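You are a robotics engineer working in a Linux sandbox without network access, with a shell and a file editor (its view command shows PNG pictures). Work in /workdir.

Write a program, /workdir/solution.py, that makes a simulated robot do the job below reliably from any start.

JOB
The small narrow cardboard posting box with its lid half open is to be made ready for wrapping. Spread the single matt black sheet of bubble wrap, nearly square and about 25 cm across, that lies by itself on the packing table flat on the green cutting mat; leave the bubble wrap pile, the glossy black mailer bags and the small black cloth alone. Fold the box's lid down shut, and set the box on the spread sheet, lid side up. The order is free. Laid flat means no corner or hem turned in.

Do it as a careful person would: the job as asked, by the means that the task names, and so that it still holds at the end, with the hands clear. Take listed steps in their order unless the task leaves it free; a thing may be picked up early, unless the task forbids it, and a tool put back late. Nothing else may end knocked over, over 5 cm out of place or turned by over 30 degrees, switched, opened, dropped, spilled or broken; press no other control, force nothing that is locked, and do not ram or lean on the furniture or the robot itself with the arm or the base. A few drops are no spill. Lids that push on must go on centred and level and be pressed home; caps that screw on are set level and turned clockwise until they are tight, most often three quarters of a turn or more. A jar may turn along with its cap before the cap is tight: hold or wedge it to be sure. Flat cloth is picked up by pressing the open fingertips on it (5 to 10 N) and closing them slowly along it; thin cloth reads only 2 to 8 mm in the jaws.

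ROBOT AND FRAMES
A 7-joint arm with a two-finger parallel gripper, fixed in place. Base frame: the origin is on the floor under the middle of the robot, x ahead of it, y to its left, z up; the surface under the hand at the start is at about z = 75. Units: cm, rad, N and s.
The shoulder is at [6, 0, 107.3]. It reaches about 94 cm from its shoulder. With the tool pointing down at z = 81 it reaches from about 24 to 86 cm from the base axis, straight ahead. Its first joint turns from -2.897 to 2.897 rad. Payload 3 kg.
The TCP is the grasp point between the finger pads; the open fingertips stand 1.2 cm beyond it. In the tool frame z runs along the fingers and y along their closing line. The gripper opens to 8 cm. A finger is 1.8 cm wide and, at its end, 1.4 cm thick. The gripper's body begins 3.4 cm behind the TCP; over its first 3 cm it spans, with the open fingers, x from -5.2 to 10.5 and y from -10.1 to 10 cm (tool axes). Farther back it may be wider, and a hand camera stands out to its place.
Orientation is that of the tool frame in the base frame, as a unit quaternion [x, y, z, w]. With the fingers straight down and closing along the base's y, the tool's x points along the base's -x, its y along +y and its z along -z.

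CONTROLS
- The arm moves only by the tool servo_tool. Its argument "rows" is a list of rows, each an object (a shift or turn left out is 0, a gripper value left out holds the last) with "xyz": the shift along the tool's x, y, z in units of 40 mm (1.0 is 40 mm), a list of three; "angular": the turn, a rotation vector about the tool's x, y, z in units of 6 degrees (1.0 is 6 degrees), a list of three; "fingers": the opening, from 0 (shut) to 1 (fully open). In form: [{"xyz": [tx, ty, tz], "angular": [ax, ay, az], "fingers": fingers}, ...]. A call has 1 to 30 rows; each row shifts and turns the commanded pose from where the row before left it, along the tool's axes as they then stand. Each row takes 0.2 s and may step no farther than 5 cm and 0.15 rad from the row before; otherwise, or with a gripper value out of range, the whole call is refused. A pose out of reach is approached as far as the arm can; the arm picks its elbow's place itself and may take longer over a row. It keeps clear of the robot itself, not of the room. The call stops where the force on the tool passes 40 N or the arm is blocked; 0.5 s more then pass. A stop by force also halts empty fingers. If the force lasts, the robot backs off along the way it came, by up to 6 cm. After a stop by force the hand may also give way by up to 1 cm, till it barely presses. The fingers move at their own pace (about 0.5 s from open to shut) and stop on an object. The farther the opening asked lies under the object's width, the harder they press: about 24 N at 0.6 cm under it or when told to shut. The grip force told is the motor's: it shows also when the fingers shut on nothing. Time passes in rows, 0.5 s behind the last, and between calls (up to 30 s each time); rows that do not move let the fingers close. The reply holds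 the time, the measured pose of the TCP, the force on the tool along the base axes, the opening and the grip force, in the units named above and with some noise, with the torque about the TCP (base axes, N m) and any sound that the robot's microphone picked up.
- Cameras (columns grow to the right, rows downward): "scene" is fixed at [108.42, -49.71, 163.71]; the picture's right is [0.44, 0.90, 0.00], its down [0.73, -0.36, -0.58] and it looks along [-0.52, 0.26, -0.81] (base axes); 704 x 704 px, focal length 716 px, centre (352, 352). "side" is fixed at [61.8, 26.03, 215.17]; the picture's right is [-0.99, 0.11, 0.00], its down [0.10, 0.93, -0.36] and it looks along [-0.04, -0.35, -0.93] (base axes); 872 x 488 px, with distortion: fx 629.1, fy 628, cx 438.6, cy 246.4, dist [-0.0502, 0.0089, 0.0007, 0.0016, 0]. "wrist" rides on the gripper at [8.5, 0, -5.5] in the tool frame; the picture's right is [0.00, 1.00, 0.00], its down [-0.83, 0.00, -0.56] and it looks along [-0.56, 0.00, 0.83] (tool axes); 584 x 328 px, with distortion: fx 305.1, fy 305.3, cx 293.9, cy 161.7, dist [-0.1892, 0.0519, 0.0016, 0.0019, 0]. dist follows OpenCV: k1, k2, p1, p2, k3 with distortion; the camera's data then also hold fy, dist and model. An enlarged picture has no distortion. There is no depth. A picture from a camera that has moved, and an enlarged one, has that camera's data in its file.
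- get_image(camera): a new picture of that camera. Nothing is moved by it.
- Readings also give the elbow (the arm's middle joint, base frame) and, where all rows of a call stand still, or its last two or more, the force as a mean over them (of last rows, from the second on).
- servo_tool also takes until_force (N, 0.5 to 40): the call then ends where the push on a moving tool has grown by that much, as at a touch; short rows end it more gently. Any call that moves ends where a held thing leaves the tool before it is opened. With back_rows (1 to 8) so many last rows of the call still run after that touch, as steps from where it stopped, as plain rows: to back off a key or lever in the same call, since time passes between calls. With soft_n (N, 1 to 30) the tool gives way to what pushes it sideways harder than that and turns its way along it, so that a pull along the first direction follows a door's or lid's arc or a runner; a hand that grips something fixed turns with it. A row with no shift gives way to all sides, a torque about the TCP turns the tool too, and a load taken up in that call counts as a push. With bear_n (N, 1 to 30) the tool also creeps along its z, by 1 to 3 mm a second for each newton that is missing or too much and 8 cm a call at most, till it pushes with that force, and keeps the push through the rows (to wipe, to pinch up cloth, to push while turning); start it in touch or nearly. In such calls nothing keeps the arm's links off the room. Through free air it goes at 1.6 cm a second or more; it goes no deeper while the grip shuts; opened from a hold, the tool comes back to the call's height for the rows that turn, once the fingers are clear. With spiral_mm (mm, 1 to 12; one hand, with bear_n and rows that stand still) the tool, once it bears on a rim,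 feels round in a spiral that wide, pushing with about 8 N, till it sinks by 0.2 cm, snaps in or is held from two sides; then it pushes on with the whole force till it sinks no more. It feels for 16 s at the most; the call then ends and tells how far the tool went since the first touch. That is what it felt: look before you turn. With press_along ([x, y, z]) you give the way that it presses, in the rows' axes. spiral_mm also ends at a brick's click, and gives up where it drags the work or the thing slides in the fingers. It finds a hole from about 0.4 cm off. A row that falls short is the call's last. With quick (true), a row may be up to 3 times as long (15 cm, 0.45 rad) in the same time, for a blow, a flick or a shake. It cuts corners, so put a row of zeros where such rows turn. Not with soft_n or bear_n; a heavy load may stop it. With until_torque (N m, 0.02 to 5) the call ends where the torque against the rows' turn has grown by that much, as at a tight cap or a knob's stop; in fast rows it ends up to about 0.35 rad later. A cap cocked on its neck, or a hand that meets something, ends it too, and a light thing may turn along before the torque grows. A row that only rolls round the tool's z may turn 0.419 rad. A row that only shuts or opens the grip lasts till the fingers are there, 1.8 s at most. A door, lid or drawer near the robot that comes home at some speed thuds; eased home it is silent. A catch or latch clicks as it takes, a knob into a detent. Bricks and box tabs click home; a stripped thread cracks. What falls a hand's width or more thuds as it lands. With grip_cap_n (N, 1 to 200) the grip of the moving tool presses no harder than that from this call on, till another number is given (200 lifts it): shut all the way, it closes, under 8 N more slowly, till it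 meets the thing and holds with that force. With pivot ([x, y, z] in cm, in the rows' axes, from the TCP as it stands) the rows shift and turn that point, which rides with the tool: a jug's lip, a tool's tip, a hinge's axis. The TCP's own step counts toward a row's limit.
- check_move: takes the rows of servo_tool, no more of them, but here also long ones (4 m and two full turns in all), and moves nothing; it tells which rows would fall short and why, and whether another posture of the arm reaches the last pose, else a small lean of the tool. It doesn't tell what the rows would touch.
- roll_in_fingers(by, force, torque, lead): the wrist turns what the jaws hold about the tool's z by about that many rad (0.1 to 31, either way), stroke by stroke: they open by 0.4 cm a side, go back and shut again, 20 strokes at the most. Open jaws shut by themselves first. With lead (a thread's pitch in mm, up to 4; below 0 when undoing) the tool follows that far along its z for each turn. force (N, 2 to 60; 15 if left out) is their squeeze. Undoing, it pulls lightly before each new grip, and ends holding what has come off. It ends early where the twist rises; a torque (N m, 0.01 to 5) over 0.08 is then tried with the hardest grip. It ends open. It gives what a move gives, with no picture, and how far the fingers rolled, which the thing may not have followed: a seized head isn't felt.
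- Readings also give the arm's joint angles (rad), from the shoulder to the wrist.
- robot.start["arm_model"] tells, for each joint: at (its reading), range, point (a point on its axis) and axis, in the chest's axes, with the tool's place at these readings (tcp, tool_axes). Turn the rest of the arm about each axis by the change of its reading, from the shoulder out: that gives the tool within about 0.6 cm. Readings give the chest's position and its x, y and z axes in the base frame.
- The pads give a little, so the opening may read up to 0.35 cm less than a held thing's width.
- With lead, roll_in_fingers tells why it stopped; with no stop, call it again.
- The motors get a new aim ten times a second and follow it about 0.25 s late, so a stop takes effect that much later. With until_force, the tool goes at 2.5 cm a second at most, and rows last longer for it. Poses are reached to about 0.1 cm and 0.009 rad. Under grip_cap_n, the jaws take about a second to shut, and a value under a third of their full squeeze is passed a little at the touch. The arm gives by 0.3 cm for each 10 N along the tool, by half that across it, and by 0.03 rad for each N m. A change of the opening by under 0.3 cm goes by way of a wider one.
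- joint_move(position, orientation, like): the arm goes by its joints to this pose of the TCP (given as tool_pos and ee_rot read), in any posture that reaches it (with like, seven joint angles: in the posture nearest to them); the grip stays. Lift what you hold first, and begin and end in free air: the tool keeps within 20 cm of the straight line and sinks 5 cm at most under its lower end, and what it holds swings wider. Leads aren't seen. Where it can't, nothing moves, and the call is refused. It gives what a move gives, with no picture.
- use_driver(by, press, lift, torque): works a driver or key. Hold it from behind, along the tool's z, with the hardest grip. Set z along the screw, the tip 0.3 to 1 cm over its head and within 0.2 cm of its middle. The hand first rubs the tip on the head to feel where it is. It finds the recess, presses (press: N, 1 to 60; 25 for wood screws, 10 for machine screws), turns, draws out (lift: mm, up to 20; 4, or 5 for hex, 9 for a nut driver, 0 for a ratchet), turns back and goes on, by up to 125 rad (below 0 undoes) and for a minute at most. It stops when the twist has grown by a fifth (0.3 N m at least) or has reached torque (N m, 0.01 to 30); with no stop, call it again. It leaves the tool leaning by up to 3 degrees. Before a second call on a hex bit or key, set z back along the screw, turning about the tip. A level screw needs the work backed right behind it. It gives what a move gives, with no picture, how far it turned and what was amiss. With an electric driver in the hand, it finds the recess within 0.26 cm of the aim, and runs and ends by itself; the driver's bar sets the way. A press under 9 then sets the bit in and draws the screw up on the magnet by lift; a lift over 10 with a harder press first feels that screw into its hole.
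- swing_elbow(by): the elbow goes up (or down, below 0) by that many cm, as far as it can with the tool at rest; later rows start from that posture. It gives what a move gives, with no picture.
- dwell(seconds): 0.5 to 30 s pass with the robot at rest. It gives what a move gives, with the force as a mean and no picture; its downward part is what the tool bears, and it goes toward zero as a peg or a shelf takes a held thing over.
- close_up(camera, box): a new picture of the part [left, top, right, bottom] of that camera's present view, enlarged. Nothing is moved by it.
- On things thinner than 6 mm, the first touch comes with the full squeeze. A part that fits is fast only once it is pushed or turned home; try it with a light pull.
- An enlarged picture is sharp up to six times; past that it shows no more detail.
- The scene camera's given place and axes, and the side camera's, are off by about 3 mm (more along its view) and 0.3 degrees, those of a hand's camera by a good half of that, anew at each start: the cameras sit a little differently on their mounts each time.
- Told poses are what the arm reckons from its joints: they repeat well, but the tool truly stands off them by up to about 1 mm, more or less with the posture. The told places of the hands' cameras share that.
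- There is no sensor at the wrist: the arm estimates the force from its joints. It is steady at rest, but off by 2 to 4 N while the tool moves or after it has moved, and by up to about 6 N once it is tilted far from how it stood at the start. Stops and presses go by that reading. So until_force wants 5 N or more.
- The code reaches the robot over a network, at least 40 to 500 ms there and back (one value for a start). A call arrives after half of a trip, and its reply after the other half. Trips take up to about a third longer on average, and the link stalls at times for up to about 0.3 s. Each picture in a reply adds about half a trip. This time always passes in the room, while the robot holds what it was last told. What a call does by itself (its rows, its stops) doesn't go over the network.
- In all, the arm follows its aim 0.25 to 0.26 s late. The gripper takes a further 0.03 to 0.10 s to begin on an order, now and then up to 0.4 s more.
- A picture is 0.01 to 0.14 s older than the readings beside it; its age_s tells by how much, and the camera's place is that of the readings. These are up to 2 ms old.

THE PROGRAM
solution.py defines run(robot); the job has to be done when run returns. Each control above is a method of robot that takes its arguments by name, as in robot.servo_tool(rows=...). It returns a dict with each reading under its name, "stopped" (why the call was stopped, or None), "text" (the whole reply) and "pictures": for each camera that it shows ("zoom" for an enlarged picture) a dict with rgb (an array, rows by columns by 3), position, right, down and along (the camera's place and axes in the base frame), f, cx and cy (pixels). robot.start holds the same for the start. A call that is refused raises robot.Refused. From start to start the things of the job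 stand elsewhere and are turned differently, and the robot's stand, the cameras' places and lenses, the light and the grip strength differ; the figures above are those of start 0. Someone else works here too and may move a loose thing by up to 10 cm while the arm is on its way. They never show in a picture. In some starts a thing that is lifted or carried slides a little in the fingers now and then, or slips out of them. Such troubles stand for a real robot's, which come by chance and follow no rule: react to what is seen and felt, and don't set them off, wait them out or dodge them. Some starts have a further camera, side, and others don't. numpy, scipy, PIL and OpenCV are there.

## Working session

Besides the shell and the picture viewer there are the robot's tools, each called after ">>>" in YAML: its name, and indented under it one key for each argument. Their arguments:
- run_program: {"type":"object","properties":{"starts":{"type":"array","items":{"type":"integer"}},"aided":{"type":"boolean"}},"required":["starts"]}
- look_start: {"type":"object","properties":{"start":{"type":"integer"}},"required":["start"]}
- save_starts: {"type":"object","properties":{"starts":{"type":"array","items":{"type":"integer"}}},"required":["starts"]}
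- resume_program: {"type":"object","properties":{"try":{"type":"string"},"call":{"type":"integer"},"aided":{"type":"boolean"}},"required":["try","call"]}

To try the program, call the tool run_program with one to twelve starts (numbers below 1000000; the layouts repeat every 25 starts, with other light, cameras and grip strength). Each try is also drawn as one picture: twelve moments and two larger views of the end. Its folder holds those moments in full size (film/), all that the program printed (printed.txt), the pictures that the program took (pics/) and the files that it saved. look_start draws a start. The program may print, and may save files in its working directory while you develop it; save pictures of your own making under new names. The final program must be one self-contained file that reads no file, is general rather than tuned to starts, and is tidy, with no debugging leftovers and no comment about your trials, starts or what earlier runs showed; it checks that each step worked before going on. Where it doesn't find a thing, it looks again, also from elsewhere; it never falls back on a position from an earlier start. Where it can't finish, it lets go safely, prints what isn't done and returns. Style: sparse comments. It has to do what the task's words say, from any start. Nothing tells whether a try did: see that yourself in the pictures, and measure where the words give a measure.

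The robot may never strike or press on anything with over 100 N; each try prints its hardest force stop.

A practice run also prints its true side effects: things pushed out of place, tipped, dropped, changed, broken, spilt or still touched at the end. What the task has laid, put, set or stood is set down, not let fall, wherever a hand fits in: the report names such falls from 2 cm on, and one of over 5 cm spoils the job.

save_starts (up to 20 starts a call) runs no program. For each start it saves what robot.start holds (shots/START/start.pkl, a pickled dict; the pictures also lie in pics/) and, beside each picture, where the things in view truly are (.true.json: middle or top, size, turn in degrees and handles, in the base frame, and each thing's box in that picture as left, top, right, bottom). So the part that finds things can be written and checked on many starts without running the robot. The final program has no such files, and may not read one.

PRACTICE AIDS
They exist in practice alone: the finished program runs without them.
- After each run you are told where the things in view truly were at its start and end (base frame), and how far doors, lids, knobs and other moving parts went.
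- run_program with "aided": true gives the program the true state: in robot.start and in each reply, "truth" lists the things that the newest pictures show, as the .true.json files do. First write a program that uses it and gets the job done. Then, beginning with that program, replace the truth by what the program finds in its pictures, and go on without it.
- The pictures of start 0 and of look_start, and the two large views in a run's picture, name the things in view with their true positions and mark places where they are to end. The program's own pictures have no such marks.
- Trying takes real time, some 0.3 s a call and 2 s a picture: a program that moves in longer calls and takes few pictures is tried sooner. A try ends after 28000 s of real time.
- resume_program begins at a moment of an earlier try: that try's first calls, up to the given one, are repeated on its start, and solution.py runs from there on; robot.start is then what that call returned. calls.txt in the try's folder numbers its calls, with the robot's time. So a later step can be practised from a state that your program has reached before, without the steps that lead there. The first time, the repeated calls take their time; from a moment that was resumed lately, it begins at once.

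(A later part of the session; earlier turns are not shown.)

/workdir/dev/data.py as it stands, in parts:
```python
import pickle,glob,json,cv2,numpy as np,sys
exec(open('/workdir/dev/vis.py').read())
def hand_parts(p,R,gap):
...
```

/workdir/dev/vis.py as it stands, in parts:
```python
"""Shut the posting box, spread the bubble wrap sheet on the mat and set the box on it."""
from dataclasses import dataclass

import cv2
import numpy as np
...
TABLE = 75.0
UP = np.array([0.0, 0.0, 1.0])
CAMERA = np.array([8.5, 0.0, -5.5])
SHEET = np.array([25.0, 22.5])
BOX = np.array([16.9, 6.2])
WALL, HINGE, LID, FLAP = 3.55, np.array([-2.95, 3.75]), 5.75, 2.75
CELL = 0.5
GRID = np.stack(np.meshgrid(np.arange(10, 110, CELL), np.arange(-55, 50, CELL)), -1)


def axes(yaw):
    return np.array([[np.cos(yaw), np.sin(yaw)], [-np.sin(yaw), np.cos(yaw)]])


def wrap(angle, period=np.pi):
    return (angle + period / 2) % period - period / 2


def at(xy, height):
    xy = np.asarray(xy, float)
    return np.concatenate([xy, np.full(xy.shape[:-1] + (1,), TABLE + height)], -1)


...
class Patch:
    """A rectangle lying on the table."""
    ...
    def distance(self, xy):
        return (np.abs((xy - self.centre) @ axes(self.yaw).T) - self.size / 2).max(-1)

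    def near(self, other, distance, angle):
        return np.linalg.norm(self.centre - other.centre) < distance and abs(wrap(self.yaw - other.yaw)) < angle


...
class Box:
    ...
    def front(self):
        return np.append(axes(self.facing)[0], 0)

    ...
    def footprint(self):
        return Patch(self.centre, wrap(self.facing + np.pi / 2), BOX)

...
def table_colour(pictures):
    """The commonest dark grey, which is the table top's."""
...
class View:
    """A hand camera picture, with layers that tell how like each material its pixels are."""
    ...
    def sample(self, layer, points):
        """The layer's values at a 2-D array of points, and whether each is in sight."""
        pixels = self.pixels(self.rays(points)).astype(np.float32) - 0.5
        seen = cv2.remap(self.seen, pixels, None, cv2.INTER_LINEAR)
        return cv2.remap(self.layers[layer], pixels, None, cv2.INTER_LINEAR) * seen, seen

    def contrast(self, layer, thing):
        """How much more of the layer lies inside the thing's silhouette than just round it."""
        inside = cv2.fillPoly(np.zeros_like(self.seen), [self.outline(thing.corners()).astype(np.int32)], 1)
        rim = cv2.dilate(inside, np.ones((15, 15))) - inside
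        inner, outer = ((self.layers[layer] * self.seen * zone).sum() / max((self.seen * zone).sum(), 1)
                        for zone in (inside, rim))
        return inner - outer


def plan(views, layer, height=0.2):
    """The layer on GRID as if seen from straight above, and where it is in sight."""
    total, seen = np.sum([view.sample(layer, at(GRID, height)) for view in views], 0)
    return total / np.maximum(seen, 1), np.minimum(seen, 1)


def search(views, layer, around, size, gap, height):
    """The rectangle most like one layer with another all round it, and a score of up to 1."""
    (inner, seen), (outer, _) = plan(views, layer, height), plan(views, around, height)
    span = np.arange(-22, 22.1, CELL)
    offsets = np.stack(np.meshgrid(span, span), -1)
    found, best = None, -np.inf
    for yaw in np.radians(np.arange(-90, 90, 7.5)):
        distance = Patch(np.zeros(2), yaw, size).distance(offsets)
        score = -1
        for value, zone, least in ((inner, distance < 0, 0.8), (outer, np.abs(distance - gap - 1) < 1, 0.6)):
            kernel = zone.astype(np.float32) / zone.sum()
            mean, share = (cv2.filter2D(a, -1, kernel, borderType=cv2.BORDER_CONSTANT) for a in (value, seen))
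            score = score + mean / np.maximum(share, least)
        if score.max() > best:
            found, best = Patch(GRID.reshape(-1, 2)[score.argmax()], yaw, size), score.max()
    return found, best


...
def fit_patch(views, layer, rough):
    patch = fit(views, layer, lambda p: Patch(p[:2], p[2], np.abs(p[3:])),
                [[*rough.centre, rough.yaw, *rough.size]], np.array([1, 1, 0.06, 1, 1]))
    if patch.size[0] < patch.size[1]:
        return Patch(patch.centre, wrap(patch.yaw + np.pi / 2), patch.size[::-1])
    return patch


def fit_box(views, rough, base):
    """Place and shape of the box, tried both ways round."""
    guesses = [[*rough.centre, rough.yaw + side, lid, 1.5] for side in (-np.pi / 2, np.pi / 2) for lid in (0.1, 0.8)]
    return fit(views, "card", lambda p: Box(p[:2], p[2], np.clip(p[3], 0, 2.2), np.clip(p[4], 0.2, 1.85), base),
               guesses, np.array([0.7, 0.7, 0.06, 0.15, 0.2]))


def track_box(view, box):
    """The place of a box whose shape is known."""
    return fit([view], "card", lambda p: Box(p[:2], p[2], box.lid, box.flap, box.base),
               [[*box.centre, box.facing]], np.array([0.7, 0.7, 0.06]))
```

```bash
cd /workdir && python - <<'EOF'
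s=open('dev/vis.py').read()
s=s.replace("def search(views, layer, around, size, gap, height):","def search(views, layer, around, size, gap, height, cost=0.0):")
s=s.replace("        score = -1\n","        score = np.where(REACH, -1.0, -np.inf) - cost\n")
s=s.replace("""np.arange(-55, 50, CELL)), -1)
""","""np.arange(-55, 50, CELL)), -1)
REACH = np.abs(np.linalg.norm(GRID, axis=-1) - 58) < 32
""")
open('dev/vis.py','w').write(s)
EOF
cat > dev/act.py <<'EOF'


class Unfinished(Exception):
    """A step that cannot be done."""


def orientation(yaw, tilt, roll):
    """Fingers down, with the hand camera facing along yaw."""
    return Rotation.from_euler("ZYX", [yaw, -tilt, roll]).as_matrix() @ DOWN


class Arm:
    def __init__(self, robot):
        self.robot = robot
        self.read(robot.start)

    def read(self, reply):
        self.position = np.array(reply["tool_pos"], float)
        self.rotation = Rotation.from_quat(reply["ee_rot"]).as_matrix()
        self.angles = Rotation.from_matrix(self.rotation @ DOWN).as_euler("ZYX") * [1, -1, 1]
        self.gap = reply["finger_gap"]
        return not reply.get("stopped")

    def servo(self, rows, **options):
        return all(self.read(self.robot.servo_tool(rows=rows[i:i + 30], **options)) for i in range(0, len(rows), 30))

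    def move(self, points, angles=None, gap=None, step=4.0, turn=0.12, **options):
        """Go through the points, turning on the way to the first; False if something stopped the arm."""
        pose, rows = np.r_[self.position, self.angles], []
        rotation = self.rotation
        for point in np.atleast_2d(points):
            change = np.r_[point, self.angles if angles is None else angles] - pose
            count = int(max(np.linalg.norm(change[:3]) / step, np.abs(change[3:]).sum() / turn)) + 1
            for _ in range(count):
                pose = pose + change / count
                previous, rotation = rotation, orientation(*pose[3:])
                spin = Rotation.from_matrix(previous.T @ rotation).as_rotvec()
                rows.append({"xyz": (previous.T @ change[:3] / count / 4).tolist(),
                             "angular": (spin / np.radians(6)).tolist()})
        if gap is not None:
            rows[0]["fingers"] = gap / OPEN
        return self.servo(rows, **options)

    def fingers(self, gaps, **options):
        return self.servo([{"fingers": float(gap / OPEN)} for gap in gaps], **options)

    def rise(self, height, **options):
        return self.position[2] > TABLE + height or self.move(at(self.position[:2], height), **options)

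    def heading(self, yaw):
        """Of the two hand headings along a line, the nearer one that the wrist allows."""
        nearer = self.angles[0] + wrap(yaw - self.angles[0])
        return nearer if abs(nearer) < 1.85 else wrap(yaw)

    def shot(self):
        """A hand camera picture, and the corners of the fingers that stand in it."""
        picture = self.robot.get_image(camera="wrist")["pictures"]["wrist"]
        finger = np.array([[x, self.gap / 2 + y, z] for x in (-1.15, 1.15)
                           for y, z in ((-0.3, 1.3), (1.4, 1.3), (-0.3, -3.4), (2.6, -3.4))])
        return picture, [self.position + finger * [1, side, 1] @ self.rotation.T for side in (-1, 1)]

    def look(self, xy, yaw, height, back, tilt, aside=0.0):
        """Take a shot from so far above, behind and beside a place."""
        self.rise(12)
        angles = (yaw, tilt, 0)
        eye = at(xy + np.array([-back, aside]) @ axes(yaw), height)
        self.move(eye - orientation(*angles) @ CAMERA, angles, OPEN)
        return self.shot()


class Job:
    def __init__(self, robot):
        self.arm = Arm(robot)
        self.todo = ["shutting the lid", "spreading the sheet on the mat", "setting the box on the sheet"]
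        self.grey = self.overview = self.target = self.box = self.sheet = None

    def look(self, *where):
        return View(*self.arm.look(*where), self.grey)

    def sweep(self):
        for xy in LOOKOUTS:
            yield self.look(np.array(xy), 0, *HIGH)

    def survey(self):
        """Learn the table's colour, and choose the sheet's place on the free part of the mat."""
        shots = [self.arm.look(np.array(xy), 0, *HIGH) for xy in LOOKOUTS[:2]]
        self.grey = table_colour([picture for picture, _ in shots])
        self.overview = [View(*shot, self.grey) for shot in shots]
        self.box = self.spot_box(self.overview[1])
        self.sheet = self.spot_sheet(self.overview)
        for view in chain(self.overview[1:], self.sweep()):
            rough, score = search([view], "green", "ground", SHEET, 0, 0.2)
            mat = fit_patch([view], "green", rough)
            if score > 0.4 and np.all(mat.size > 0.85 * SHEET) and view.in_sight(mat) > 0.75:
                break
        else:
            raise Unfinished("the cutting mat was not found")
        across = axes(mat.yaw)[1]
        ground, _ = plan([view], "ground")
        beside = [ground[Patch(mat.centre + side * across * (mat.size[1] / 2 + 5), mat.yaw, np.array([25, 8]))
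                         .distance(GRID) < 0].mean() for side in (-1, 1)]
        shift = max(0.0, (SHEET[1] - mat.size[1]) / 2 + 0.9) * np.sign(beside[1] - beside[0])
        self.target = Patch(mat.centre + across * shift, wrap(mat.yaw), SHEET)

    @staticmethod
    def spot_box(view):
        rough, score = search([view], "card", "ground", np.array([15, 5]), 2.5, 3.5)
        return rough if score > 0.7 else None

    @staticmethod
    def spot_sheet(views):
        rough, score = search(views, "sheet", "bare", SHEET - 1, 1, 0.2)
        return rough if score > 0.45 else None

    def base(self, xy):
        """The height of what a box stands on there."""
        if self.target.distance(xy) > 0:
            return 0.0
        return 0.55 if self.sheet is not None and self.sheet.distance(xy) < 0 else 0.2

    def find_box(self):
        """Look at the box from above and from both sides."""
        hints = chain([self.box], (self.spot_box(view) for view in self.sweep()))
        for rough in hints:
            for _ in range(3):
                if rough is None:
                    break
                yaw = self.arm.heading(rough.yaw)
                views = [self.look(rough.centre, yaw, *TOP)]
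                aimed, rough = rough, self.spot_box(views[0])
                if rough is None or not rough.near(aimed, 3.5, 0.25):
                    continue
                views += [self.look(aimed.centre, yaw, *SIDE, aside) for aside in (-9, 9)]
                box = fit_box(views, rough, self.base(rough.centre))
                if min(view.contrast("card", box) for view in views) > 0.5:
                    self.box = box.footprint
                    return box
        raise Unfinished("the posting box was not found")

    def box_still_at(self, box, view, distance):
        """The box's place in a new view, or None if it has gone from where it was."""
        now = track_box(view, box)
        if view.contrast("card", now) > 0.5 and now.footprint.near(box.footprint, distance, 0.15):
            self.box = now.footprint
            return now
        return None

    def fold_flap(self, box):
        """Pinch the lid from hinge to tuck flap, so that the flap will go down inside the front wall."""
        arm, yaw = self.arm, self.arm.heading(box.footprint.yaw)
        lean = np.clip(box.lid - 0.26, 0.17, 0.49)
        forward = box.front * np.cos(lean) + UP * np.sin(lean)
        upward = UP * np.cos(lean) - box.front * np.sin(lean)
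        angles = (yaw, 0, lean * np.sign(box.front[:2] @ axes(yaw)[1]))
        grasp = at(box.centre, box.base + HINGE[1]) + box.front * HINGE[0] + forward * 2.75 - upward * 0.5
        arm.move(grasp + upward * 6.5, angles, OPEN)
        if not self.box_still_at(box, View(*arm.shot(), self.grey), 1.0):
            return None
        arm.move(grasp + upward * 4, angles)
        folded = arm.move(grasp, angles, step=0.6, until_force=10) and self.squeeze(6.3)
        arm.fingers([OPEN] * 3)
        arm.move(grasp + upward * 8, angles)
        return self.box_still_at(box, self.look(box.centre, yaw, *TOP), 1.8) if folded else None

    def squeeze(self, gap):
        self.arm.fingers(np.linspace(OPEN, gap, 4)[1:], grip_cap_n=10)
        for _ in range(3):
            self.arm.fingers([gap] * 2)
            if self.arm.gap < gap + 0.15:
                return True
        return False

    def tuck_in(self, box):
        """Squeeze a front wall or flap that stands out back against the box."""
        arm, angles = self.arm, (self.arm.heading(box.footprint.yaw), 0, 0)
        grasp = at(box.centre, box.base + 3) + box.front * 0.8
        arm.move(grasp + UP * 7, angles, OPEN)
        if arm.move(grasp, angles, step=0.6, until_force=10):
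            self.squeeze(5.8)
        arm.fingers([OPEN] * 3)
        arm.rise(10)

    def press_lid(self, box):
        """Follow the lid down with the shut fingertips; True if it went all the way."""
        arm, angles = self.arm, (self.arm.heading(box.footprint.yaw), 0, 0)
        arc = [at(box.centre, box.base + 5.0 + 4.3 * np.sin(rise)) + box.front * (4.3 * np.cos(rise) - 4.2)
               for rise in np.linspace(np.clip(box.lid, 0.15, 1.0), 0.05, 8)]
        arm.move(arc[0] + UP * 2, angles, 0, grip_cap_n=200)
        touched = not (arm.move(arc, angles, until_force=8)
                       and arm.move(arc[-1] - UP * 1.1, angles, step=0.12, until_force=6))
        height = arm.position[2] - TABLE - box.base
        print("press", touched, round(height, 2))
        arm.rise(12)
        return touched and height < 5.35

    def shut_lid(self):
        pressed = None
        for _ in range(7):
            box = self.find_box()
            print("box", box.centre.round(2), np.degrees([box.facing, box.lid, box.flap]).round(1))
            if box.lid > 0.4:
                box = self.fold_flap(box)
                pressed = self.press_lid(box) if box else None
            elif box.flap < 1.15 or pressed is False:
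                self.tuck_in(box)
                pressed = None
            elif pressed:
                return box
            else:
                pressed = self.press_lid(box)
        raise Unfinished("the lid does not stay shut")

    def carry_box(self, box, goal):
        """Take the shut box by its long walls and set it down at goal; False if it got away."""
        arm, yaw = self.arm, self.arm.heading(box.footprint.yaw)
        arm.move(at(box.centre, box.base + 8), (yaw, 0, 0), OPEN)
        if not self.box_still_at(box, View(*arm.shot(), self.grey), 1.0):
            return False
        held = arm.move(at(box.centre, box.base + 2), step=1.0, until_force=10)
        if held:
            arm.fingers([0] * 6, grip_cap_n=8)
            held = abs(arm.gap - BOX[1]) < 0.8
        if held:
            angles = (wrap(goal.yaw), 0, 0)
            way = [at(xy, 4.8) for xy in ((box.centre + goal.centre) / 2, goal.centre)]
            if arm.move(at(box.centre, 4.8), step=1.0):
                arm.move(way, angles, step=1.5, turn=0.08)
            held = abs(arm.gap - BOX[1]) < 0.8
            self.box = Patch(arm.position[:2], arm.angles[0], BOX)
            if held:
                arm.move(at(arm.position[:2], self.base(arm.position[:2]) + 1.7), step=0.3, until_force=6)
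                print("set down", arm.position, arm.gap)
        arm.fingers([OPEN] * 3)
        arm.rise(12, step=1.5)
        return held

    def find_sheet(self):
        hints = chain([self.sheet], (self.spot_sheet([view]) for view in self.sweep()))
        for rough in hints:
            for _ in range(3):
                if rough is None:
                    break
                view = self.look(rough.centre, 0, *OVER)
                aimed, rough = rough, self.spot_sheet([view])
                if rough is not None and np.linalg.norm(rough.centre - aimed.centre) < 4:
                    self.sheet = fit_patch([view], "sheet", rough)
                    return self.sheet, view
        raise Unfinished("the bubble wrap sheet was not found")

    def touch(self, xy, yaw, gap):
        arm, angles = self.arm, (yaw, 0, 0)
        arm.move(at(xy, 6), angles, gap, grip_cap_n=200)
        return not (arm.move(at(xy, 2.4), angles, step=1.0, until_force=6)
                    and arm.move(at(xy, 0.8), angles, step=0.3, until_force=5.5))

    def carry_sheet(self, sheet):
        """Pinch up the sheet's middle, carry it over, and spread the pinched fold out again."""
        arm = self.arm
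        view = self.look(sheet.centre, 0, *LOW)
        now = fit_patch([view], "sheet", sheet)
        if not now.near(sheet, 1.5, 0.15):
            return
        self.touch(sheet.centre, wrap(sheet.yaw), 5.5)
        print("touch", arm.position)
        arm.fingers([5.5] * 3 + [*np.linspace(5, 0, 10), 0, 0], bear_n=7)
        print("pinch", arm.gap)
        if arm.gap > 0.15 and arm.move(at(sheet.centre, 18), step=1.5):
            arm.move(at(self.target.centre, 18), (self.target.yaw, 0, 0), step=2.0)
        print("carried", arm.position, arm.gap)
        self.sheet = Patch(arm.position[:2], arm.angles[0], SHEET)
        if arm.gap > 0.15:
            arm.move(at(arm.position[:2], 2.6), step=1.5)
            arm.move(at(arm.position[:2], 0.8), step=0.3, until_force=6)
            arm.fingers([0, 0, *np.linspace(0.6, OPEN, 12)], bear_n=4)
        arm.rise(12, gap=OPEN)

    def smooth_sheet(self, sheet):
        """Stretch the sheet's middle under the fingertips and slide it to its place."""
        arm = self.arm
        self.touch(sheet.centre, wrap(sheet.yaw), 4.0)
        arm.fingers([4.0, 4.0, *np.linspace(4.5, OPEN, 8)], bear_n=4)
        goal = np.append(self.target.centre, arm.position[2])
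        arm.move(goal, (self.target.yaw, 0, 0), step=0.25, turn=0.02, bear_n=5)
        arm.rise(12)

    def clear_box_away(self, sheet):
        box = self.shut_lid()
        room = np.minimum(self.target.distance(GRID), sheet.distance(GRID))
        cost = (room < 11) + 0.01 * np.linalg.norm(GRID - box.centre, axis=-1)
        spot, score = search(self.overview, "table", "ground", BOX, 3, 0, cost)
        if score < 0.3:
            raise Unfinished("the box is in the sheet's way, and there is no room for it")
        self.carry_box(box, spot)

    def spread_sheet(self):
        for _ in range(8):
            sheet, view = self.find_sheet()
            print("sheet", sheet.centre.round(2), np.degrees(sheet.yaw).round(1), sheet.size.round(2))
            flat = np.all(sheet.size > SHEET - 1.5)
            if flat and sheet.near(self.target, 0.7, 0.04):
                return
            if flat and sheet.near(self.target, 4, 0.3):
                self.smooth_sheet(sheet)
            else:
                self.carry_sheet(sheet)
        raise Unfinished("the sheet does not lie flat in its place")

    def do(self):
        self.survey()
        print("target", self.target)
        box = self.shut_lid()
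        self.spread_sheet()
        for _ in range(4):
            box = self.find_box()
            if box.footprint.near(self.sheet, 2.5, 9):
                break
            self.carry_box(box, self.sheet)
        self.shut_lid()


def run(robot):
    job = Job(robot)
    try:
        job.do()
    except (Unfinished, robot.Refused) as reason:
        print("Not done:", reason)
EOF
python - <<'EOF'
s=open('/workdir/dev/vis.py').read()
s=s.replace("from dataclasses import dataclass\n","from dataclasses import dataclass\nfrom itertools import chain\n")
s=s.replace("""CAMERA = np.array([8.5, 0.0, -5.5])
""","""DOWN = np.diag([-1.0, 1.0, -1.0])
CAMERA = np.array([8.5, 0.0, -5.5])
OPEN = 8.0
""")
s=s.replace("""REACH = np.abs(np.linalg.norm(GRID, axis=-1) - 58) < 32
""","""REACH = np.abs(np.linalg.norm(GRID, axis=-1) - 58) < 32
LOOKOUTS = [(42, 7), (70, -8), (70, 14), (44, -18), (78, -26), (44, 26)]
# Camera stances: height, distance behind the place looked at, and the hand's tilt.
HIGH, OVER, LOW = (46, 10, -0.4), (39, 9, -0.3), (21, 10.2, -0.2)
TOP, SIDE = (24, 10, -0.15), (30, 9.7, -0.15)
""")
s=s.replace('''    def contrast(self, layer, thing):''','''    def in_sight(self, patch):
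        return self.sample("card", at(GRID, 0))[1][patch.distance(GRID) < 0].mean()

    def contrast(self, layer, thing):''')
open('/workdir/dev/vis.py','w').write(s)
EOF
cat > dev/shim.py <<'EOF'


import pickle, sys
_run = run
class Spy:
    def __init__(s, robot):
        s._r = robot; s.log = []; s.acc = {}; s.last = robot.start; s.n = 0; s.upd(robot.start)
    def upd(s, o):
        for t in o.get('truth') or []:
            if t['name'] != 'cutting mat' or 'top' in t: s.acc[t['name']] = t
    def __getattr__(s, k):
        return getattr(s._r, k)
    def servo_tool(s, **kw):
        o = s.last = s._r.servo_tool(**kw); s.n += 1
        with open('trace.txt', 'a') as f:
            print(s.n, sys._getframe(3).f_code.co_name, sys._getframe(4).f_code.co_name, o['clock'], o['tool_pos'], o['ft_force'], o['finger_gap'], o['stopped'], [l for l in o['text'].split('\n') if 'sound' in l.lower() or 'heard' in l.lower()], file=f)
        return o
    def get_image(s, camera):
        o = s._r.get_image(camera=camera); s.upd(o); s.n += 1
        names = [sys._getframe(i).f_code.co_name for i in range(2, 6)]
        tag = [n for n in names if n not in ('look', '<listcomp>', '<genexpr>')][0]
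        s.log.append((tag, o['pictures'][camera], o.get('truth'), dict(s.acc), {k: s.last[k] for k in ['tool_pos', 'ee_rot', 'finger_gap', 'clock']}))
        T = {}
        for t in o.get('truth') or []: T.setdefault(t['name'], t)
        line = ''
        if 'posting box lid' in T:
            l = T['posting box lid']; line += ' pivot %s ' % l['pivot']
            line += str({t['name'].replace('box ', ''): t['now'] for t in o['truth'] if 'now' in t and np.linalg.norm(np.array(t['centre']) - l['centre']) < 10 and t['now'] != 90.0 and t['name'] != 'corner tab'})
        if 'bubble wrap sheet' in T:
            t = T['bubble wrap sheet']; k = np.array(t['own_corners']); e = k[0] - k[1] + k[3] - k[2]
            line += ' sheet %s yaw %.1f top %s open %s' % (t['centre'], np.degrees(np.arctan2(e[1], e[0])), t['top_z'], t['lies_open'])
        with open('trace.txt', 'a') as f: print(s.n, 'PIC', tag, line, file=f)
        return o
def run(robot):
    spy = Spy(robot)
    try:
        _run(spy)
    finally:
        pickle.dump((None, spy.log), open('log.pkl', 'wb'))
EOF
cat > dev/build.sh <<'EOF'
#!/bin/bash
cd /workdir; cat dev/vis.py dev/act.py $@ > solution.py; python -c "import ast;ast.parse(open('solution.py').read())"
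EOF
chmod +x dev/build.sh; dev/build.sh dev/shim.py; df -h /workdir | tail -1
```

```text
/dev/vda        252G  1.9G   80G   3% /
```

>>> run_program:
  starts: [4,2]
  aided: true

```text
start 4: the program ran to its end; ended at 158 s after 99 calls; force stops 0; side effects: none; picture: runs/015_start4/film.png
truly, at the start (base frame, cm): bubble wrap sheet middle [41.0, 16.0, 75.2], its own corners [[53.7, 27.0, 75.2], [28.7, 27.5, 75.2], [28.3, 5.0, 75.2], [53.3, 4.5, 75.2]], 100% lying open; cutting mat top [77.0, -17.0, 75.2], turned 180.0 degrees; posting box lid middle [76.6, 8.1, 80.7], turned to 45.6 degrees (shut 90.0, open 0.0); posting box middle [76.2, 7.3, 75.1], turned -119.0 degrees; clear plastic bag middle [48.5, -16.3, 75.8], its own corners [[50.9, -5.4, 75.9], [42.0, -7.3, 76.2], [46.2, -27.8, 75.3], [55.2, -25.9, 75.9]], 100% lying open; clear plastic bag middle [48.7, -16.6, 75.5], its own corners [[49.2, -5.4, 75.4], [40.8, -8.8, 76.4], [48.2, -28.2, 75.3], [56.7, -25.0, 75.9]], 100% lying open; clear plastic bag middle [51.3, -16.1, 75.3], its own corners [[54.8, -5.5, 75.5], [45.7, -6.4, 75.1], [47.8, -27.3, 75.1], [57.0, -26.4, 75.5]], 100% lying open; clear plastic bag middle [48.2, -20.1, 76.1], its own corners [[47.5, -9.0, 76.1], [39.5, -13.2, 76.5], [49.1, -31.7, 76.1], [57.2, -27.5, 76.2]], 100% lying open; black mailer pile middle [35.5, -16.0, 75.8], turned 173.0 degrees; black mailer bag middle [29.7, -16.0, 77.0], its own corners [[39.4, -1.9, 77.0], [25.2, 0.6, 77.1], [19.8, -30.9, 77.0], [34.0, -33.4, 77.1]], 100% lying open; black mailer bag middle [29.7, -15.6, 76.7], its own corners [[38.8, -1.0, 76.7], [24.4, 0.7, 76.7], [20.6, -31.0, 76.7], [34.9, -32.8, 76.8]], 100% lying open; brown rectangular glasses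 middle [55.8, -31.8, 76.8], turned -180.0 degrees; right temple arm middle [56.4, -32.3, 76.3], turned to 87.7 degrees (shut 88.0, open 0.0); left temple arm middle [55.4, -32.3, 75.7], turned to 85.0 degrees (shut 85.0, open 0.0); tuck flap middle [75.2, 5.6, 81.7], turned to 90.0 degrees (shut 0.0, open 105.0); lid ear middle [69.2, 11.0, 79.4], turned to 90.0 degrees (shut 0.0, open 90.0)
truly, at the end (base frame, cm): bubble wrap sheet middle [75.5, -17.3, 75.5], its own corners [[88.0, -6.1, 75.4], [63.1, -6.0, 75.4], [63.0, -28.5, 75.4], [88.0, -28.5, 75.4]], 100% lying open; cutting mat top [77.0, -17.0, 75.2], turned 180.0 degrees; posting box lid middle [75.9, -17.7, 79.4], turned to 90.0 degrees (shut 90.0, open 0.0); posting box middle [75.9, -17.8, 75.8], turned -90.0 degrees; box back wall middle [75.9, -14.8, 77.6], turned to 90.0 degrees (shut 0.0, open 90.0); tuck flap middle [75.9, -20.1, 78.1], turned to 104.9 degrees (shut 0.0, open 105.0); box near end wall middle [67.5, -17.8, 77.2], turned to 90.0 degrees (shut 0.0, open 90.0); box front wall middle [75.9, -20.7, 77.5], turned to 90.0 degrees (shut 0.0, open 90.0); box far end wall middle [84.3, -17.8, 77.3], turned to 90.0 degrees (shut 0.0, open 90.0); cutting mat middle [73.5, -20.9, 75.1], turned 180.0 degrees; grey rectangular glasses middle [73.1, -31.8, 76.8], turned -180.0 degrees; right temple arm middle [73.7, -32.3, 76.3], turned to 87.7 degrees (shut 88.0, open 0.0); left temple arm middle [72.7, -32.3, 75.7], turned to 85.0 degrees (shut 85.0, open 0.0); clear plastic bag middle [51.3, -16.1, 75.3], its own corners [[54.8, -5.5, 75.5], [45.7, -6.4, 75.1], [47.8, -27.3, 75.1], [57.0, -26.4, 75.5]], 100% lying open; corner tab middle [101.7, -9.1, 80.4], turned to 0.0 degrees (shut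 0.0, open 90.0); corner tab middle [101.9, -9.2, 80.7], turned to 5.0 degrees (shut 0.0, open 90.0)
truly, parts that move: posting box lid turns from 90 (shut) to 0 (open) degrees: 45.6 at the start, 45.6 to 90 on the way, 90 at the end; right temple arm turns from 88 (shut) to 0 (open) degrees: 87.7 at the start, 87.7 to 87.7 on the way, 87.7 at the end; left temple arm turns from 85 (shut) to 0 (open) degrees: 85 at the start, 85 to 85 on the way, 85 at the end; tuck flap turns from 0 (shut) to 105 (open) degrees: 90 at the start, 90 to 105 on the way, 104.9 at the end; lid ear turns from 0 (shut) to 90 (open) degrees: 90 at the start, 90 to 90 on the way, 90 at the end; lid ear turns from 0 (shut) to 90 (open) degrees: 90 at the start, 90 to 90 on the way, 90 at the end; box front wall turns from 0 (shut) to 90 (open) degrees: 90 at the start, 90 to 90 on the way, 90 at the end; lid ear turns from 0 (shut) to 90 (open) degrees: 90 at the start, 90 to 90 on the way, 90 at the end
target Patch(centre=array([ 75.92845591, -17.38182529]), yaw=np.float64(0.006883050979255678), size=array([25. , 22.5]))
box [76.16  7.04] [-118.6   47.6   89. ]
press True 4.95
box [75.67  6.24] [61.5  6.8 88.1]
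sheet [41.26 15.71] -0.9 [25.16 22.63]
touch [41.24 15.76 76.6 ]
pinch 0.6
carried [ 75.9  -17.39  92.99] 0.52
sheet [ 76.47 -17.58] -6.8 [25.31 21.82]
sheet [ 75.81 -17.66] 0.3 [25.2  22.17]
set down [ 75.86 -17.67  77.54] 6.11
box [ 75.88 -17.93] [-89.7   9.   94.9]
press True 4.97
box [ 75.9  -17.96] [ 90.2   7.5 106. ]

start 2: the program ran to its end; ended at 198 s after 99 calls; force stops 0; side effects: none; picture: runs/015_start2/film.png
truly, at the start (base frame, cm): bubble wrap sheet middle [41.0, 16.0, 75.2], its own corners [[53.7, 27.0, 75.2], [28.7, 27.5, 75.2], [28.3, 5.0, 75.2], [53.3, 4.5, 75.2]], 100% lying open; cutting mat top [77.0, -17.0, 75.2], turned -180.0 degrees; posting box lid middle [70.1, 3.0, 80.7], turned to 45.6 degrees (shut 90.0, open 0.0); posting box middle [70.3, 2.1, 75.1], turned -76.0 degrees; clear plastic bag middle [48.5, -16.3, 75.8], its own corners [[50.9, -5.3, 75.9], [42.0, -7.3, 76.2], [46.2, -27.7, 75.3], [55.2, -25.9, 75.9]], 100% lying open; clear plastic bag middle [48.7, -16.5, 75.5], its own corners [[49.2, -5.4, 75.4], [40.8, -8.8, 76.4], [48.2, -28.2, 75.3], [56.8, -25.0, 75.9]], 100% lying open; clear plastic bag middle [48.2, -20.0, 76.1], its own corners [[47.5, -8.9, 76.1], [39.5, -13.2, 76.5], [49.1, -31.7, 76.1], [57.2, -27.5, 76.2]], 100% lying open; clear plastic bag middle [51.3, -16.1, 75.3], its own corners [[54.8, -5.5, 75.5], [45.7, -6.4, 75.1], [47.8, -27.3, 75.1], [57.0, -26.4, 75.5]], 100% lying open; black mailer bag middle [29.7, -16.0, 77.0], its own corners [[39.4, -1.8, 77.0], [25.2, 0.6, 77.1], [19.8, -30.9, 77.0], [34.1, -33.4, 77.1]], 100% lying open; black mailer pile middle [35.5, -16.0, 75.8], turned 173.0 degrees; black mailer bag middle [29.7, -15.6, 76.7], its own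 corners [[38.8, -1.0, 76.7], [24.4, 0.7, 76.7], [20.6, -31.0, 76.7], [35.0, -32.8, 76.8]], 100% lying open; lid ear middle [62.7, 0.1, 79.4], turned to 90.0 degrees (shut 0.0, open 90.0); corner tab middle [62.7, -1.2, 76.9], turned to 90.0 degrees (shut 0.0, open 90.0); box near end wall middle [62.2, 0.1, 76.6], turned to 90.0 degrees (shut 0.0, open 90.0); corner tab middle [62.1, 1.5, 76.9], turned to 90.0 degrees (shut 0.0, open 90.0); tuck flap middle [70.8, 0.2, 81.7], turned to 90.0 degrees (shut 0.0, open 105.0)
truly, at the end (base frame, cm): bubble wrap sheet middle [75.4, -17.6, 75.5], its own corners [[87.8, -6.3, 75.4], [62.9, -6.4, 75.4], [63.0, -28.9, 75.4], [88.0, -28.7, 75.4]], 100% lying open; cutting mat top [77.0, -17.0, 75.2], turned 180.0 degrees; posting box lid middle [75.5, -17.9, 79.4], turned to 90.0 degrees (shut 90.0, open 0.0); posting box middle [75.6, -18.0, 75.8], turned -90.0 degrees; box back wall middle [75.6, -15.0, 77.6], turned to 90.0 degrees (shut 0.0, open 90.0); tuck flap middle [75.5, -20.3, 78.1], turned to 104.9 degrees (shut 0.0, open 105.0); box near end wall middle [67.1, -17.9, 77.2], turned to 90.0 degrees (shut 0.0, open 90.0); box front wall middle [75.5, -20.9, 77.5], turned to 90.0 degrees (shut 0.0, open 90.0); box far end wall middle [83.9, -18.0, 77.4], turned to 90.0 degrees (shut 0.0, open 90.0); cutting mat middle [73.5, -20.9, 75.1], turned 180.0 degrees; grey rectangular glasses middle [73.1, -31.8, 76.8], turned -180.0 degrees; right temple arm middle [73.7, -32.3, 76.3], turned to 87.6 degrees (shut 88.0, open 0.0); left temple arm middle [72.7, -32.3, 75.7], turned to 85.0 degrees (shut 85.0, open 0.0); clear plastic bag middle [51.3, -16.1, 75.3], its own corners [[54.8, -5.5, 75.5], [45.7, -6.4, 75.1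], [47.8, -27.3, 75.1], [57.0, -26.4, 75.5]], 100% lying open; corner tab middle [101.7, -9.1, 80.4], turned to 0.0 degrees (shut 0.0, open 90.0); corner tab middle [101.9, -9.1, 80.7], turned to 5.0 degrees (shut 0.0, open 90.0)
truly, parts that move: posting box lid turns from 90 (shut) to 0 (open) degrees: 45.6 at the start, 45.6 to 90 on the way, 90 at the end; lid ear turns from 0 (shut) to 90 (open) degrees: 90 at the start, 90 to 90 on the way, 90 at the end; corner tab turns from 0 (shut) to 90 (open) degrees: 90 at the start, 90 to 90 on the way, 90 at the end; box near end wall turns from 0 (shut) to 90 (open) degrees: 90 at the start, 90 to 90 on the way, 90 at the end; corner tab turns from 0 (shut) to 90 (open) degrees: 90 at the start, 90 to 90 on the way, 90 at the end; tuck flap turns from 0 (shut) to 105 (open) degrees: 90 at the start, 90 to 105 on the way, 104.9 at the end; lid ear turns from 0 (shut) to 90 (open) degrees: 90 at the start, 90 to 90 on the way, 90 at the end; box front wall turns from 0 (shut) to 90 (open) degrees: 90 at the start, 90 to 90 on the way, 90 at the end
target Patch(centre=array([ 75.81152104, -17.41275421]), yaw=np.float64(0.00087238413237678), size=array([25. , 22.5]))
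box [70.51  1.87] [-76.   45.2  92.5]
press True 4.99
box [70.74  0.95] [104.6   1.   93.4]
sheet [41.13 15.74] -0.8 [25.14 22.52]
touch [41.21 15.79 76.63]
pinch 0.51
carried [ 75.87 -17.49  93.14] 0.48
sheet [ 76.06 -18.43] -4.6 [25.02 21.72]
sheet [ 75.53 -17.96] 0.1 [24.94 21.87]
set down [ 75.7  -17.96  77.56] 6.09
box [ 75.7 -18.2] [-90.2   2.4  78.7]
press True 5.03
box [ 75.64 -18.18] [ 89.9   3.2 106. ]
```

```bash
cd /workdir && cut -c1-210 runs/015_start4/trace.txt; ls runs/015_start4
```

```text
1 move look 1.8 [37.69, 6.97, 112.66] [-0.5, 0.8, -2.3] 8.01 None []
2 PIC survey  pivot [77.6, 9.9, 78.7] {'posting lid': 45.6} sheet [41.0, 16.0, 75.2] yaw -1.1 top 75.2 open 1.0
3 move look 4.6 [65.67, -8.02, 112.34] [-0.2, 1.4, -0.7] 8.01 None []
4 PIC survey  pivot [77.6, 9.9, 78.7] {'posting lid': 45.6} sheet [41.0, 16.0, 75.2] yaw -1.1 top 75.2 open 1.0
5 move look 8.2 [74.41, 8.7, 92.37] [-0.9, -0.2, -0.3] 8.01 None []
6 PIC find_box  pivot [77.6, 9.9, 78.7] {'posting lid': 45.6} sheet [41.0, 16.0, 75.2] yaw -1.1 top 75.2 open 1.0
7 move look 10.0 [70.16, 0.74, 98.22] [0.0, 1.4, 0.7] 8.01 None []
8 PIC find_box  pivot [77.6, 9.9, 78.7] {'posting lid': 45.6} sheet [41.0, 16.0, 75.2] yaw -1.1 top 75.2 open 1.0
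9 move look 12.8 [79.16, 16.31, 98.26] [-0.7, 0.3, 0.2] 8.01 None []
10 PIC find_box  pivot [77.6, 9.9, 78.7] {'posting lid': 45.6} sheet [41.0, 16.0, 75.2] yaw -1.1 top 75.2 open 1.0
11 move fold_flap 15.8 [77.82, 9.98, 85.36] [0.8, -0.7, -1.7] 8.01 None []
12 PIC fold_flap  pivot [77.6, 9.9, 78.7] {'posting lid': 45.6} sheet [41.0, 16.0, 75.2] yaw -1.1 top 75.2 open 1.0
13 move fold_flap 17.7 [77.21, 8.92, 83.01] [-1.7, -1.3, -1.0] 8.01 None []
14 move fold_flap 19.9 [76.3, 7.27, 79.78] [-0.6, 0.6, -1.2] 8.01 None []
15 fingers squeeze 21.6 [76.3, 7.28, 79.78] [-0.2, -0.1, -1.3] 6.5 None []
16 fingers squeeze 23.2 [76.3, 7.28, 79.78] [-0.4, -0.4, -0.9] 6.47 None []
17 fingers squeeze 24.8 [76.3, 7.28, 79.78] [-0.8, -0.5, -0.6] 6.47 None []
18 fingers squeeze 25.9 [76.3, 7.28, 79.78] [-0.3, -0.6, -0.6] 6.16 None []
19 fingers fold_flap 27.3 [76.3, 7.28, 79.78] [-0.8, -0.5, -0.6] 7.98 None []
20 move fold_flap 29.2 [78.07, 10.67, 86.62] [-2.3, 1.8, -1.5] 7.98 None []
21 move rise 30.8 [78.04, 10.67, 86.97] [-0.2, 0.7, -1.9] 7.98 None []
22 move look 32.7 [74.09, 8.23, 92.34] [-0.2, 0.1, 0.8] 7.98 None []
23 PIC fold_flap  pivot [77.3, 9.3, 78.7] {'posting lid': 52.7, 'tuck flap': 105.0, 'back wall': 84.5} sheet [41.0, 16.0, 75.2] yaw -1.1 top 75.2 open 1.0
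24 move press_lid 34.0 [76.36, 7.65, 85.21] [0.1, 1.3, 1.9] 0.0 None []
25 move press_lid 37.0 [75.76, 6.53, 80.09] [-0.6, 0.9, 1.2] 0.0 None []
26 move press_lid 38.8 [75.84, 6.5, 79.95] [0.3, 0.2, 2.4] 0.0 stopped in row 6: the force on the tool changed by as much as was asked; the commanded pose now lies on the row's line, as far along as the tool go
27 move rise 39.9 [75.78, 6.46, 86.93] [-0.1, 0.8, -0.3] 0.0 None []
28 move rise 40.9 [75.79, 6.49, 87.06] [-1.1, 1.1, -1.1] 0.0 None []
29 move look 42.0 [73.6, 7.65, 92.27] [0.6, 0.9, 1.8] 8.01 None []
30 PIC find_box  pivot [77.1, 9.0, 78.7] {'tuck flap': 105.0} sheet [41.0, 16.0, 75.2] yaw -1.1 top 75.2 open 1.0
31 move look 43.8 [69.68, -0.3, 98.31] [1.3, 1.4, -0.4] 8.01 None []
32 PIC find_box  pivot [77.1, 9.0, 78.7] {'tuck flap': 105.0} sheet [41.0, 16.0, 75.2] yaw -1.1 top 75.2 open 1.0
33 move look 45.8 [78.21, 15.39, 98.22] [0.3, 0.4, 0.6] 8.01 None []
34 PIC find_box  pivot [77.1, 9.0, 78.7] {'tuck flap': 105.0} sheet [41.0, 16.0, 75.2] yaw -1.1 top 75.2 open 1.0
35 move look 50.0 [38.52, 15.41, 106.23] [-0.2, 2.3, -0.1] 8.01 None []
36 PIC find_sheet  pivot [77.1, 9.0, 78.7] {} sheet [41.0, 16.0, 75.2] yaw -1.1 top 75.2 open 1.0
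37 move look 52.5 [38.15, 15.75, 88.91] [2.4, 1.0, 0.8] 8.01 None []
38 PIC carry_sheet  pivot [77.1, 9.0, 78.7] {'tuck flap': 105.0} sheet [41.0, 16.0, 75.2] yaw -1.1 top 75.2 open 1.0
39 move touch 54.1 [41.38, 15.72, 80.99] [0.5, 0.6, 1.2] 5.51 None []
40 move touch 56.3 [41.27, 15.72, 77.4] [0.7, 0.7, 3.2] 5.51 None []
41 move touch 57.9 [41.24, 15.76, 76.6] [0.3, 1.0, 3.9] 5.51 stopped in row 5: the force on the tool changed by as much as was asked; the commanded pose now lies on the row's line, as far along as the tool got 
42 fingers carry_sheet 66.6 [41.34, 15.72, 76.56] [-2.2, -0.2, 10.1] 0.6 None []
43 move carry_sheet 69.4 [41.32, 15.69, 92.66] [1.0, 0.3, -0.7] 0.52 None []
44 move carry_sheet 74.9 [75.9, -17.39, 92.99] [-2.1, 1.7, 0.3] 0.52 None []
45 move carry_sheet 77.8 [75.87, -17.52, 77.61] [-0.5, 0.8, 1.7] 0.52 None []
46 move carry_sheet 79.7 [75.92, -17.53, 76.81] [1.2, 0.9, 3.5] 0.52 stopped in row 6: the force on the tool changed by as much as was asked; the commanded pose now lies on the row's line, as far along as the t
47 fingers carry_sheet 83.3 [75.86, -17.5, 76.77] [0.7, 1.9, 3.3] 7.93 None []
48 move rise 84.6 [75.83, -17.52, 86.81] [1.1, -0.7, -0.9] 7.96 None []
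49 move rise 85.5 [75.85, -17.53, 87.09] [-0.1, 0.1, -0.9] 7.96 None []
50 move look 87.2 [73.51, -17.36, 106.12] [2.1, 1.0, 0.3] 7.96 None []
51 PIC find_sheet  pivot [77.1, 9.0, 78.7] {'tuck flap': 105.0} sheet [76.1, -17.1, 75.8] yaw -7.2 top 78.7 open 1.0
52 move touch 89.9 [76.39, -17.47, 81.25] [-0.3, 1.8, 1.2] 3.95 None []
53 move touch 92.0 [76.46, -17.54, 77.28] [0.4, 0.9, 1.6] 3.95 None []
54 move touch 93.6 [76.47, -17.61, 76.73] [1.0, 0.2, 3.3] 3.95 stopped in row 4: the force on the tool changed by as much as was asked; the commanded pose now lies on the row's line, as far along as the tool go
55 fingers smooth_sheet 96.5 [76.48, -17.59, 76.72] [1.1, 0.5, 3.7] 7.96 None []
56 move smooth_sheet 98.5 [75.99, -17.44, 76.74] [1.2, 0.2, 5.9] 7.98 None []
57 move rise 99.8 [75.87, -17.43, 86.76] [0.3, -0.2, 0.5] 8.01 None []
58 move rise 100.8 [75.91, -17.48, 87.0] [0.2, 1.0, -0.8] 8.01 None []
59 move look 102.6 [73.99, -17.66, 106.26] [0.8, 1.1, 0.0] 8.01 None []
60 PIC find_sheet  pivot [77.1, 9.0, 78.7] {'tuck flap': 105.0} sheet [75.5, -17.3, 75.7] yaw 0.0 top 78.1 open 1.0
61 move look 105.5 [73.6, 7.41, 92.24] [0.0, 1.0, 0.3] 8.01 None []
62 PIC find_box  pivot [77.1, 9.0, 78.7] {'tuck flap': 105.0} sheet [75.5, -17.3, 75.7] yaw 0.0 top 78.1 open 1.0
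63 move look 107.3 [69.46, -0.7, 98.25] [0.7, 2.2, 0.7] 8.01 None []
64 PIC find_box  pivot [77.1, 9.0, 78.7] {'tuck flap': 105.0} sheet [75.5, -17.3, 75.7] yaw 0.0 top 78.1 open 1.0
65 move look 109.4 [78.24, 15.15, 98.34] [0.7, -0.3, 1.0] 8.01 None []
66 PIC find_box  pivot [77.1, 9.0, 78.7] {'tuck flap': 105.0} sheet [75.5, -17.3, 75.7] yaw 0.0 top 78.1 open 1.0
67 move carry_box 112.3 [75.8, 6.23, 82.91] [-1.3, 1.0, 0.6] 8.01 None []
68 PIC carry_box  pivot [77.1, 9.0, 78.7] {'tuck flap': 105.0} sheet [75.5, -17.3, 75.7] yaw 0.0 top 78.1 open 1.0
69 move carry_box 115.7 [75.63, 6.21, 76.95] [-0.8, 1.2, 1.8] 8.01 None []
70 fingers carry_box 118.9 [75.64, 6.18, 77.0] [-0.3, 2.2, 1.5] 6.08 None []
71 move carry_box 120.2 [75.61, 6.23, 79.73] [0.5, 1.0, -0.9] 6.08 None []
72 move carry_box 124.2 [75.85, -17.71, 79.81] [0.0, 0.8, 0.2] 6.08 None []
73 move carry_box 126.9 [75.86, -17.67, 77.54] [1.0, 0.2, 1.5] 6.11 stopped in row 9: the force on the tool changed by as much as was asked; the commanded pose now lies on the row's line, as far along as the to
74 fingers carry_box 128.4 [75.87, -17.67, 77.54] [0.5, 0.1, 1.3] 8.01 None []
75 move rise 130.5 [75.85, -17.7, 87.0] [-0.1, 0.4, 0.0] 8.01 None []
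76 move rise 131.3 [75.85, -17.7, 86.99] [-0.5, 0.1, 0.3] 8.01 None []
77 move look 132.4 [73.46, -17.78, 92.29] [0.4, 0.7, -1.0] 8.01 None []
78 PIC find_box  pivot [75.8, -14.8, 79.4] {'posting lid': 87.4, 'tuck flap': 105.0} sheet [75.5, -17.3, 75.5] yaw 0.0 top 76.0 open 1.0
79 move look 134.3 [73.73, -26.68, 98.33] [0.4, 0.7, -0.5] 8.01 None []
80 PIC find_box  pivot [75.8, -14.8, 79.4] {'posting lid': 87.4, 'tuck flap': 105.0} sheet [75.5, -17.3, 75.5] yaw 0.0 top 76.0 open 1.0
81 move look 136.2 [73.73, -8.71, 98.31] [0.3, 0.2, 0.7] 8.01 None []
82 PIC find_box  pivot [75.8, -14.8, 79.4] {'posting lid': 87.4, 'tuck flap': 105.0} sheet [75.5, -17.3, 75.5] yaw 0.0 top 76.0 open 1.0
83 move look 138.8 [73.59, -17.9, 92.21] [0.2, 1.2, -0.6] 8.01 None []
84 PIC find_box  pivot [75.8, -14.8, 79.4] {'posting lid': 87.4, 'tuck flap': 105.0} sheet [75.5, -17.3, 75.5] yaw 0.0 top 76.0 open 1.0
85 move look 140.6 [73.75, -26.94, 98.22] [-0.3, 2.8, 1.2] 8.01 None []
86 PIC find_box  pivot [75.8, -14.8, 79.4] {'posting lid': 87.4, 'tuck flap': 105.0} sheet [75.5, -17.3, 75.5] yaw 0.0 top 76.0 open 1.0
87 move look 142.6 [73.76, -8.86, 98.42] [0.3, 1.0, -0.1] 8.01 None []
88 PIC find_box  pivot [75.8, -14.8, 79.4] {'posting lid': 87.4, 'tuck flap': 105.0} sheet [75.5, -17.3, 75.5] yaw 0.0 top 76.0 open 1.0
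89 move press_lid 145.9 [75.95, -17.93, 83.18] [-1.0, -0.1, -0.6] 0.0 None []
90 move press_lid 149.0 [75.83, -18.01, 80.63] [0.8, 0.3, 2.4] 0.0 None []
91 move press_lid 150.7 [75.9, -18.0, 80.52] [1.5, 0.4, 1.9] 0.0 stopped in row 5: the force on the tool changed by as much as was asked; the commanded pose now lies on the row's line, as far along as the tool 
92 move rise 151.8 [75.82, -17.99, 86.93] [-0.1, -1.2, -1.3] 0.0 None []
93 move rise 152.6 [75.85, -18.0, 86.94] [0.8, -1.1, -0.9] 0.0 None []
94 move look 153.7 [73.51, -17.94, 92.34] [1.7, 1.2, -0.1] 8.01 None []
95 PIC find_box  pivot [75.9, -14.8, 79.4] {'tuck flap': 104.9} sheet [75.5, -17.3, 75.5] yaw -0.1 top 75.8 open 1.0
96 move look 155.6 [73.8, -26.99, 98.25] [0.8, 1.1, -0.5] 8.01 None []
97 PIC find_box  pivot [75.9, -14.8, 79.4] {'tuck flap': 104.9} sheet [75.5, -17.3, 75.5] yaw -0.1 top 75.8 open 1.0
98 move look 157.6 [73.77, -8.98, 98.36] [-0.1, 0.8, -1.1] 8.01 None []
99 PIC find_box  pivot [75.9, -14.8, 79.4] {'tuck flap': 104.9} sheet [75.5, -17.3, 75.5] yaw -0.1 top 75.8 open 1.0
calls.txt
film
film.png
log.pkl
pics
printed.txt
solution.py
trace.txt
```

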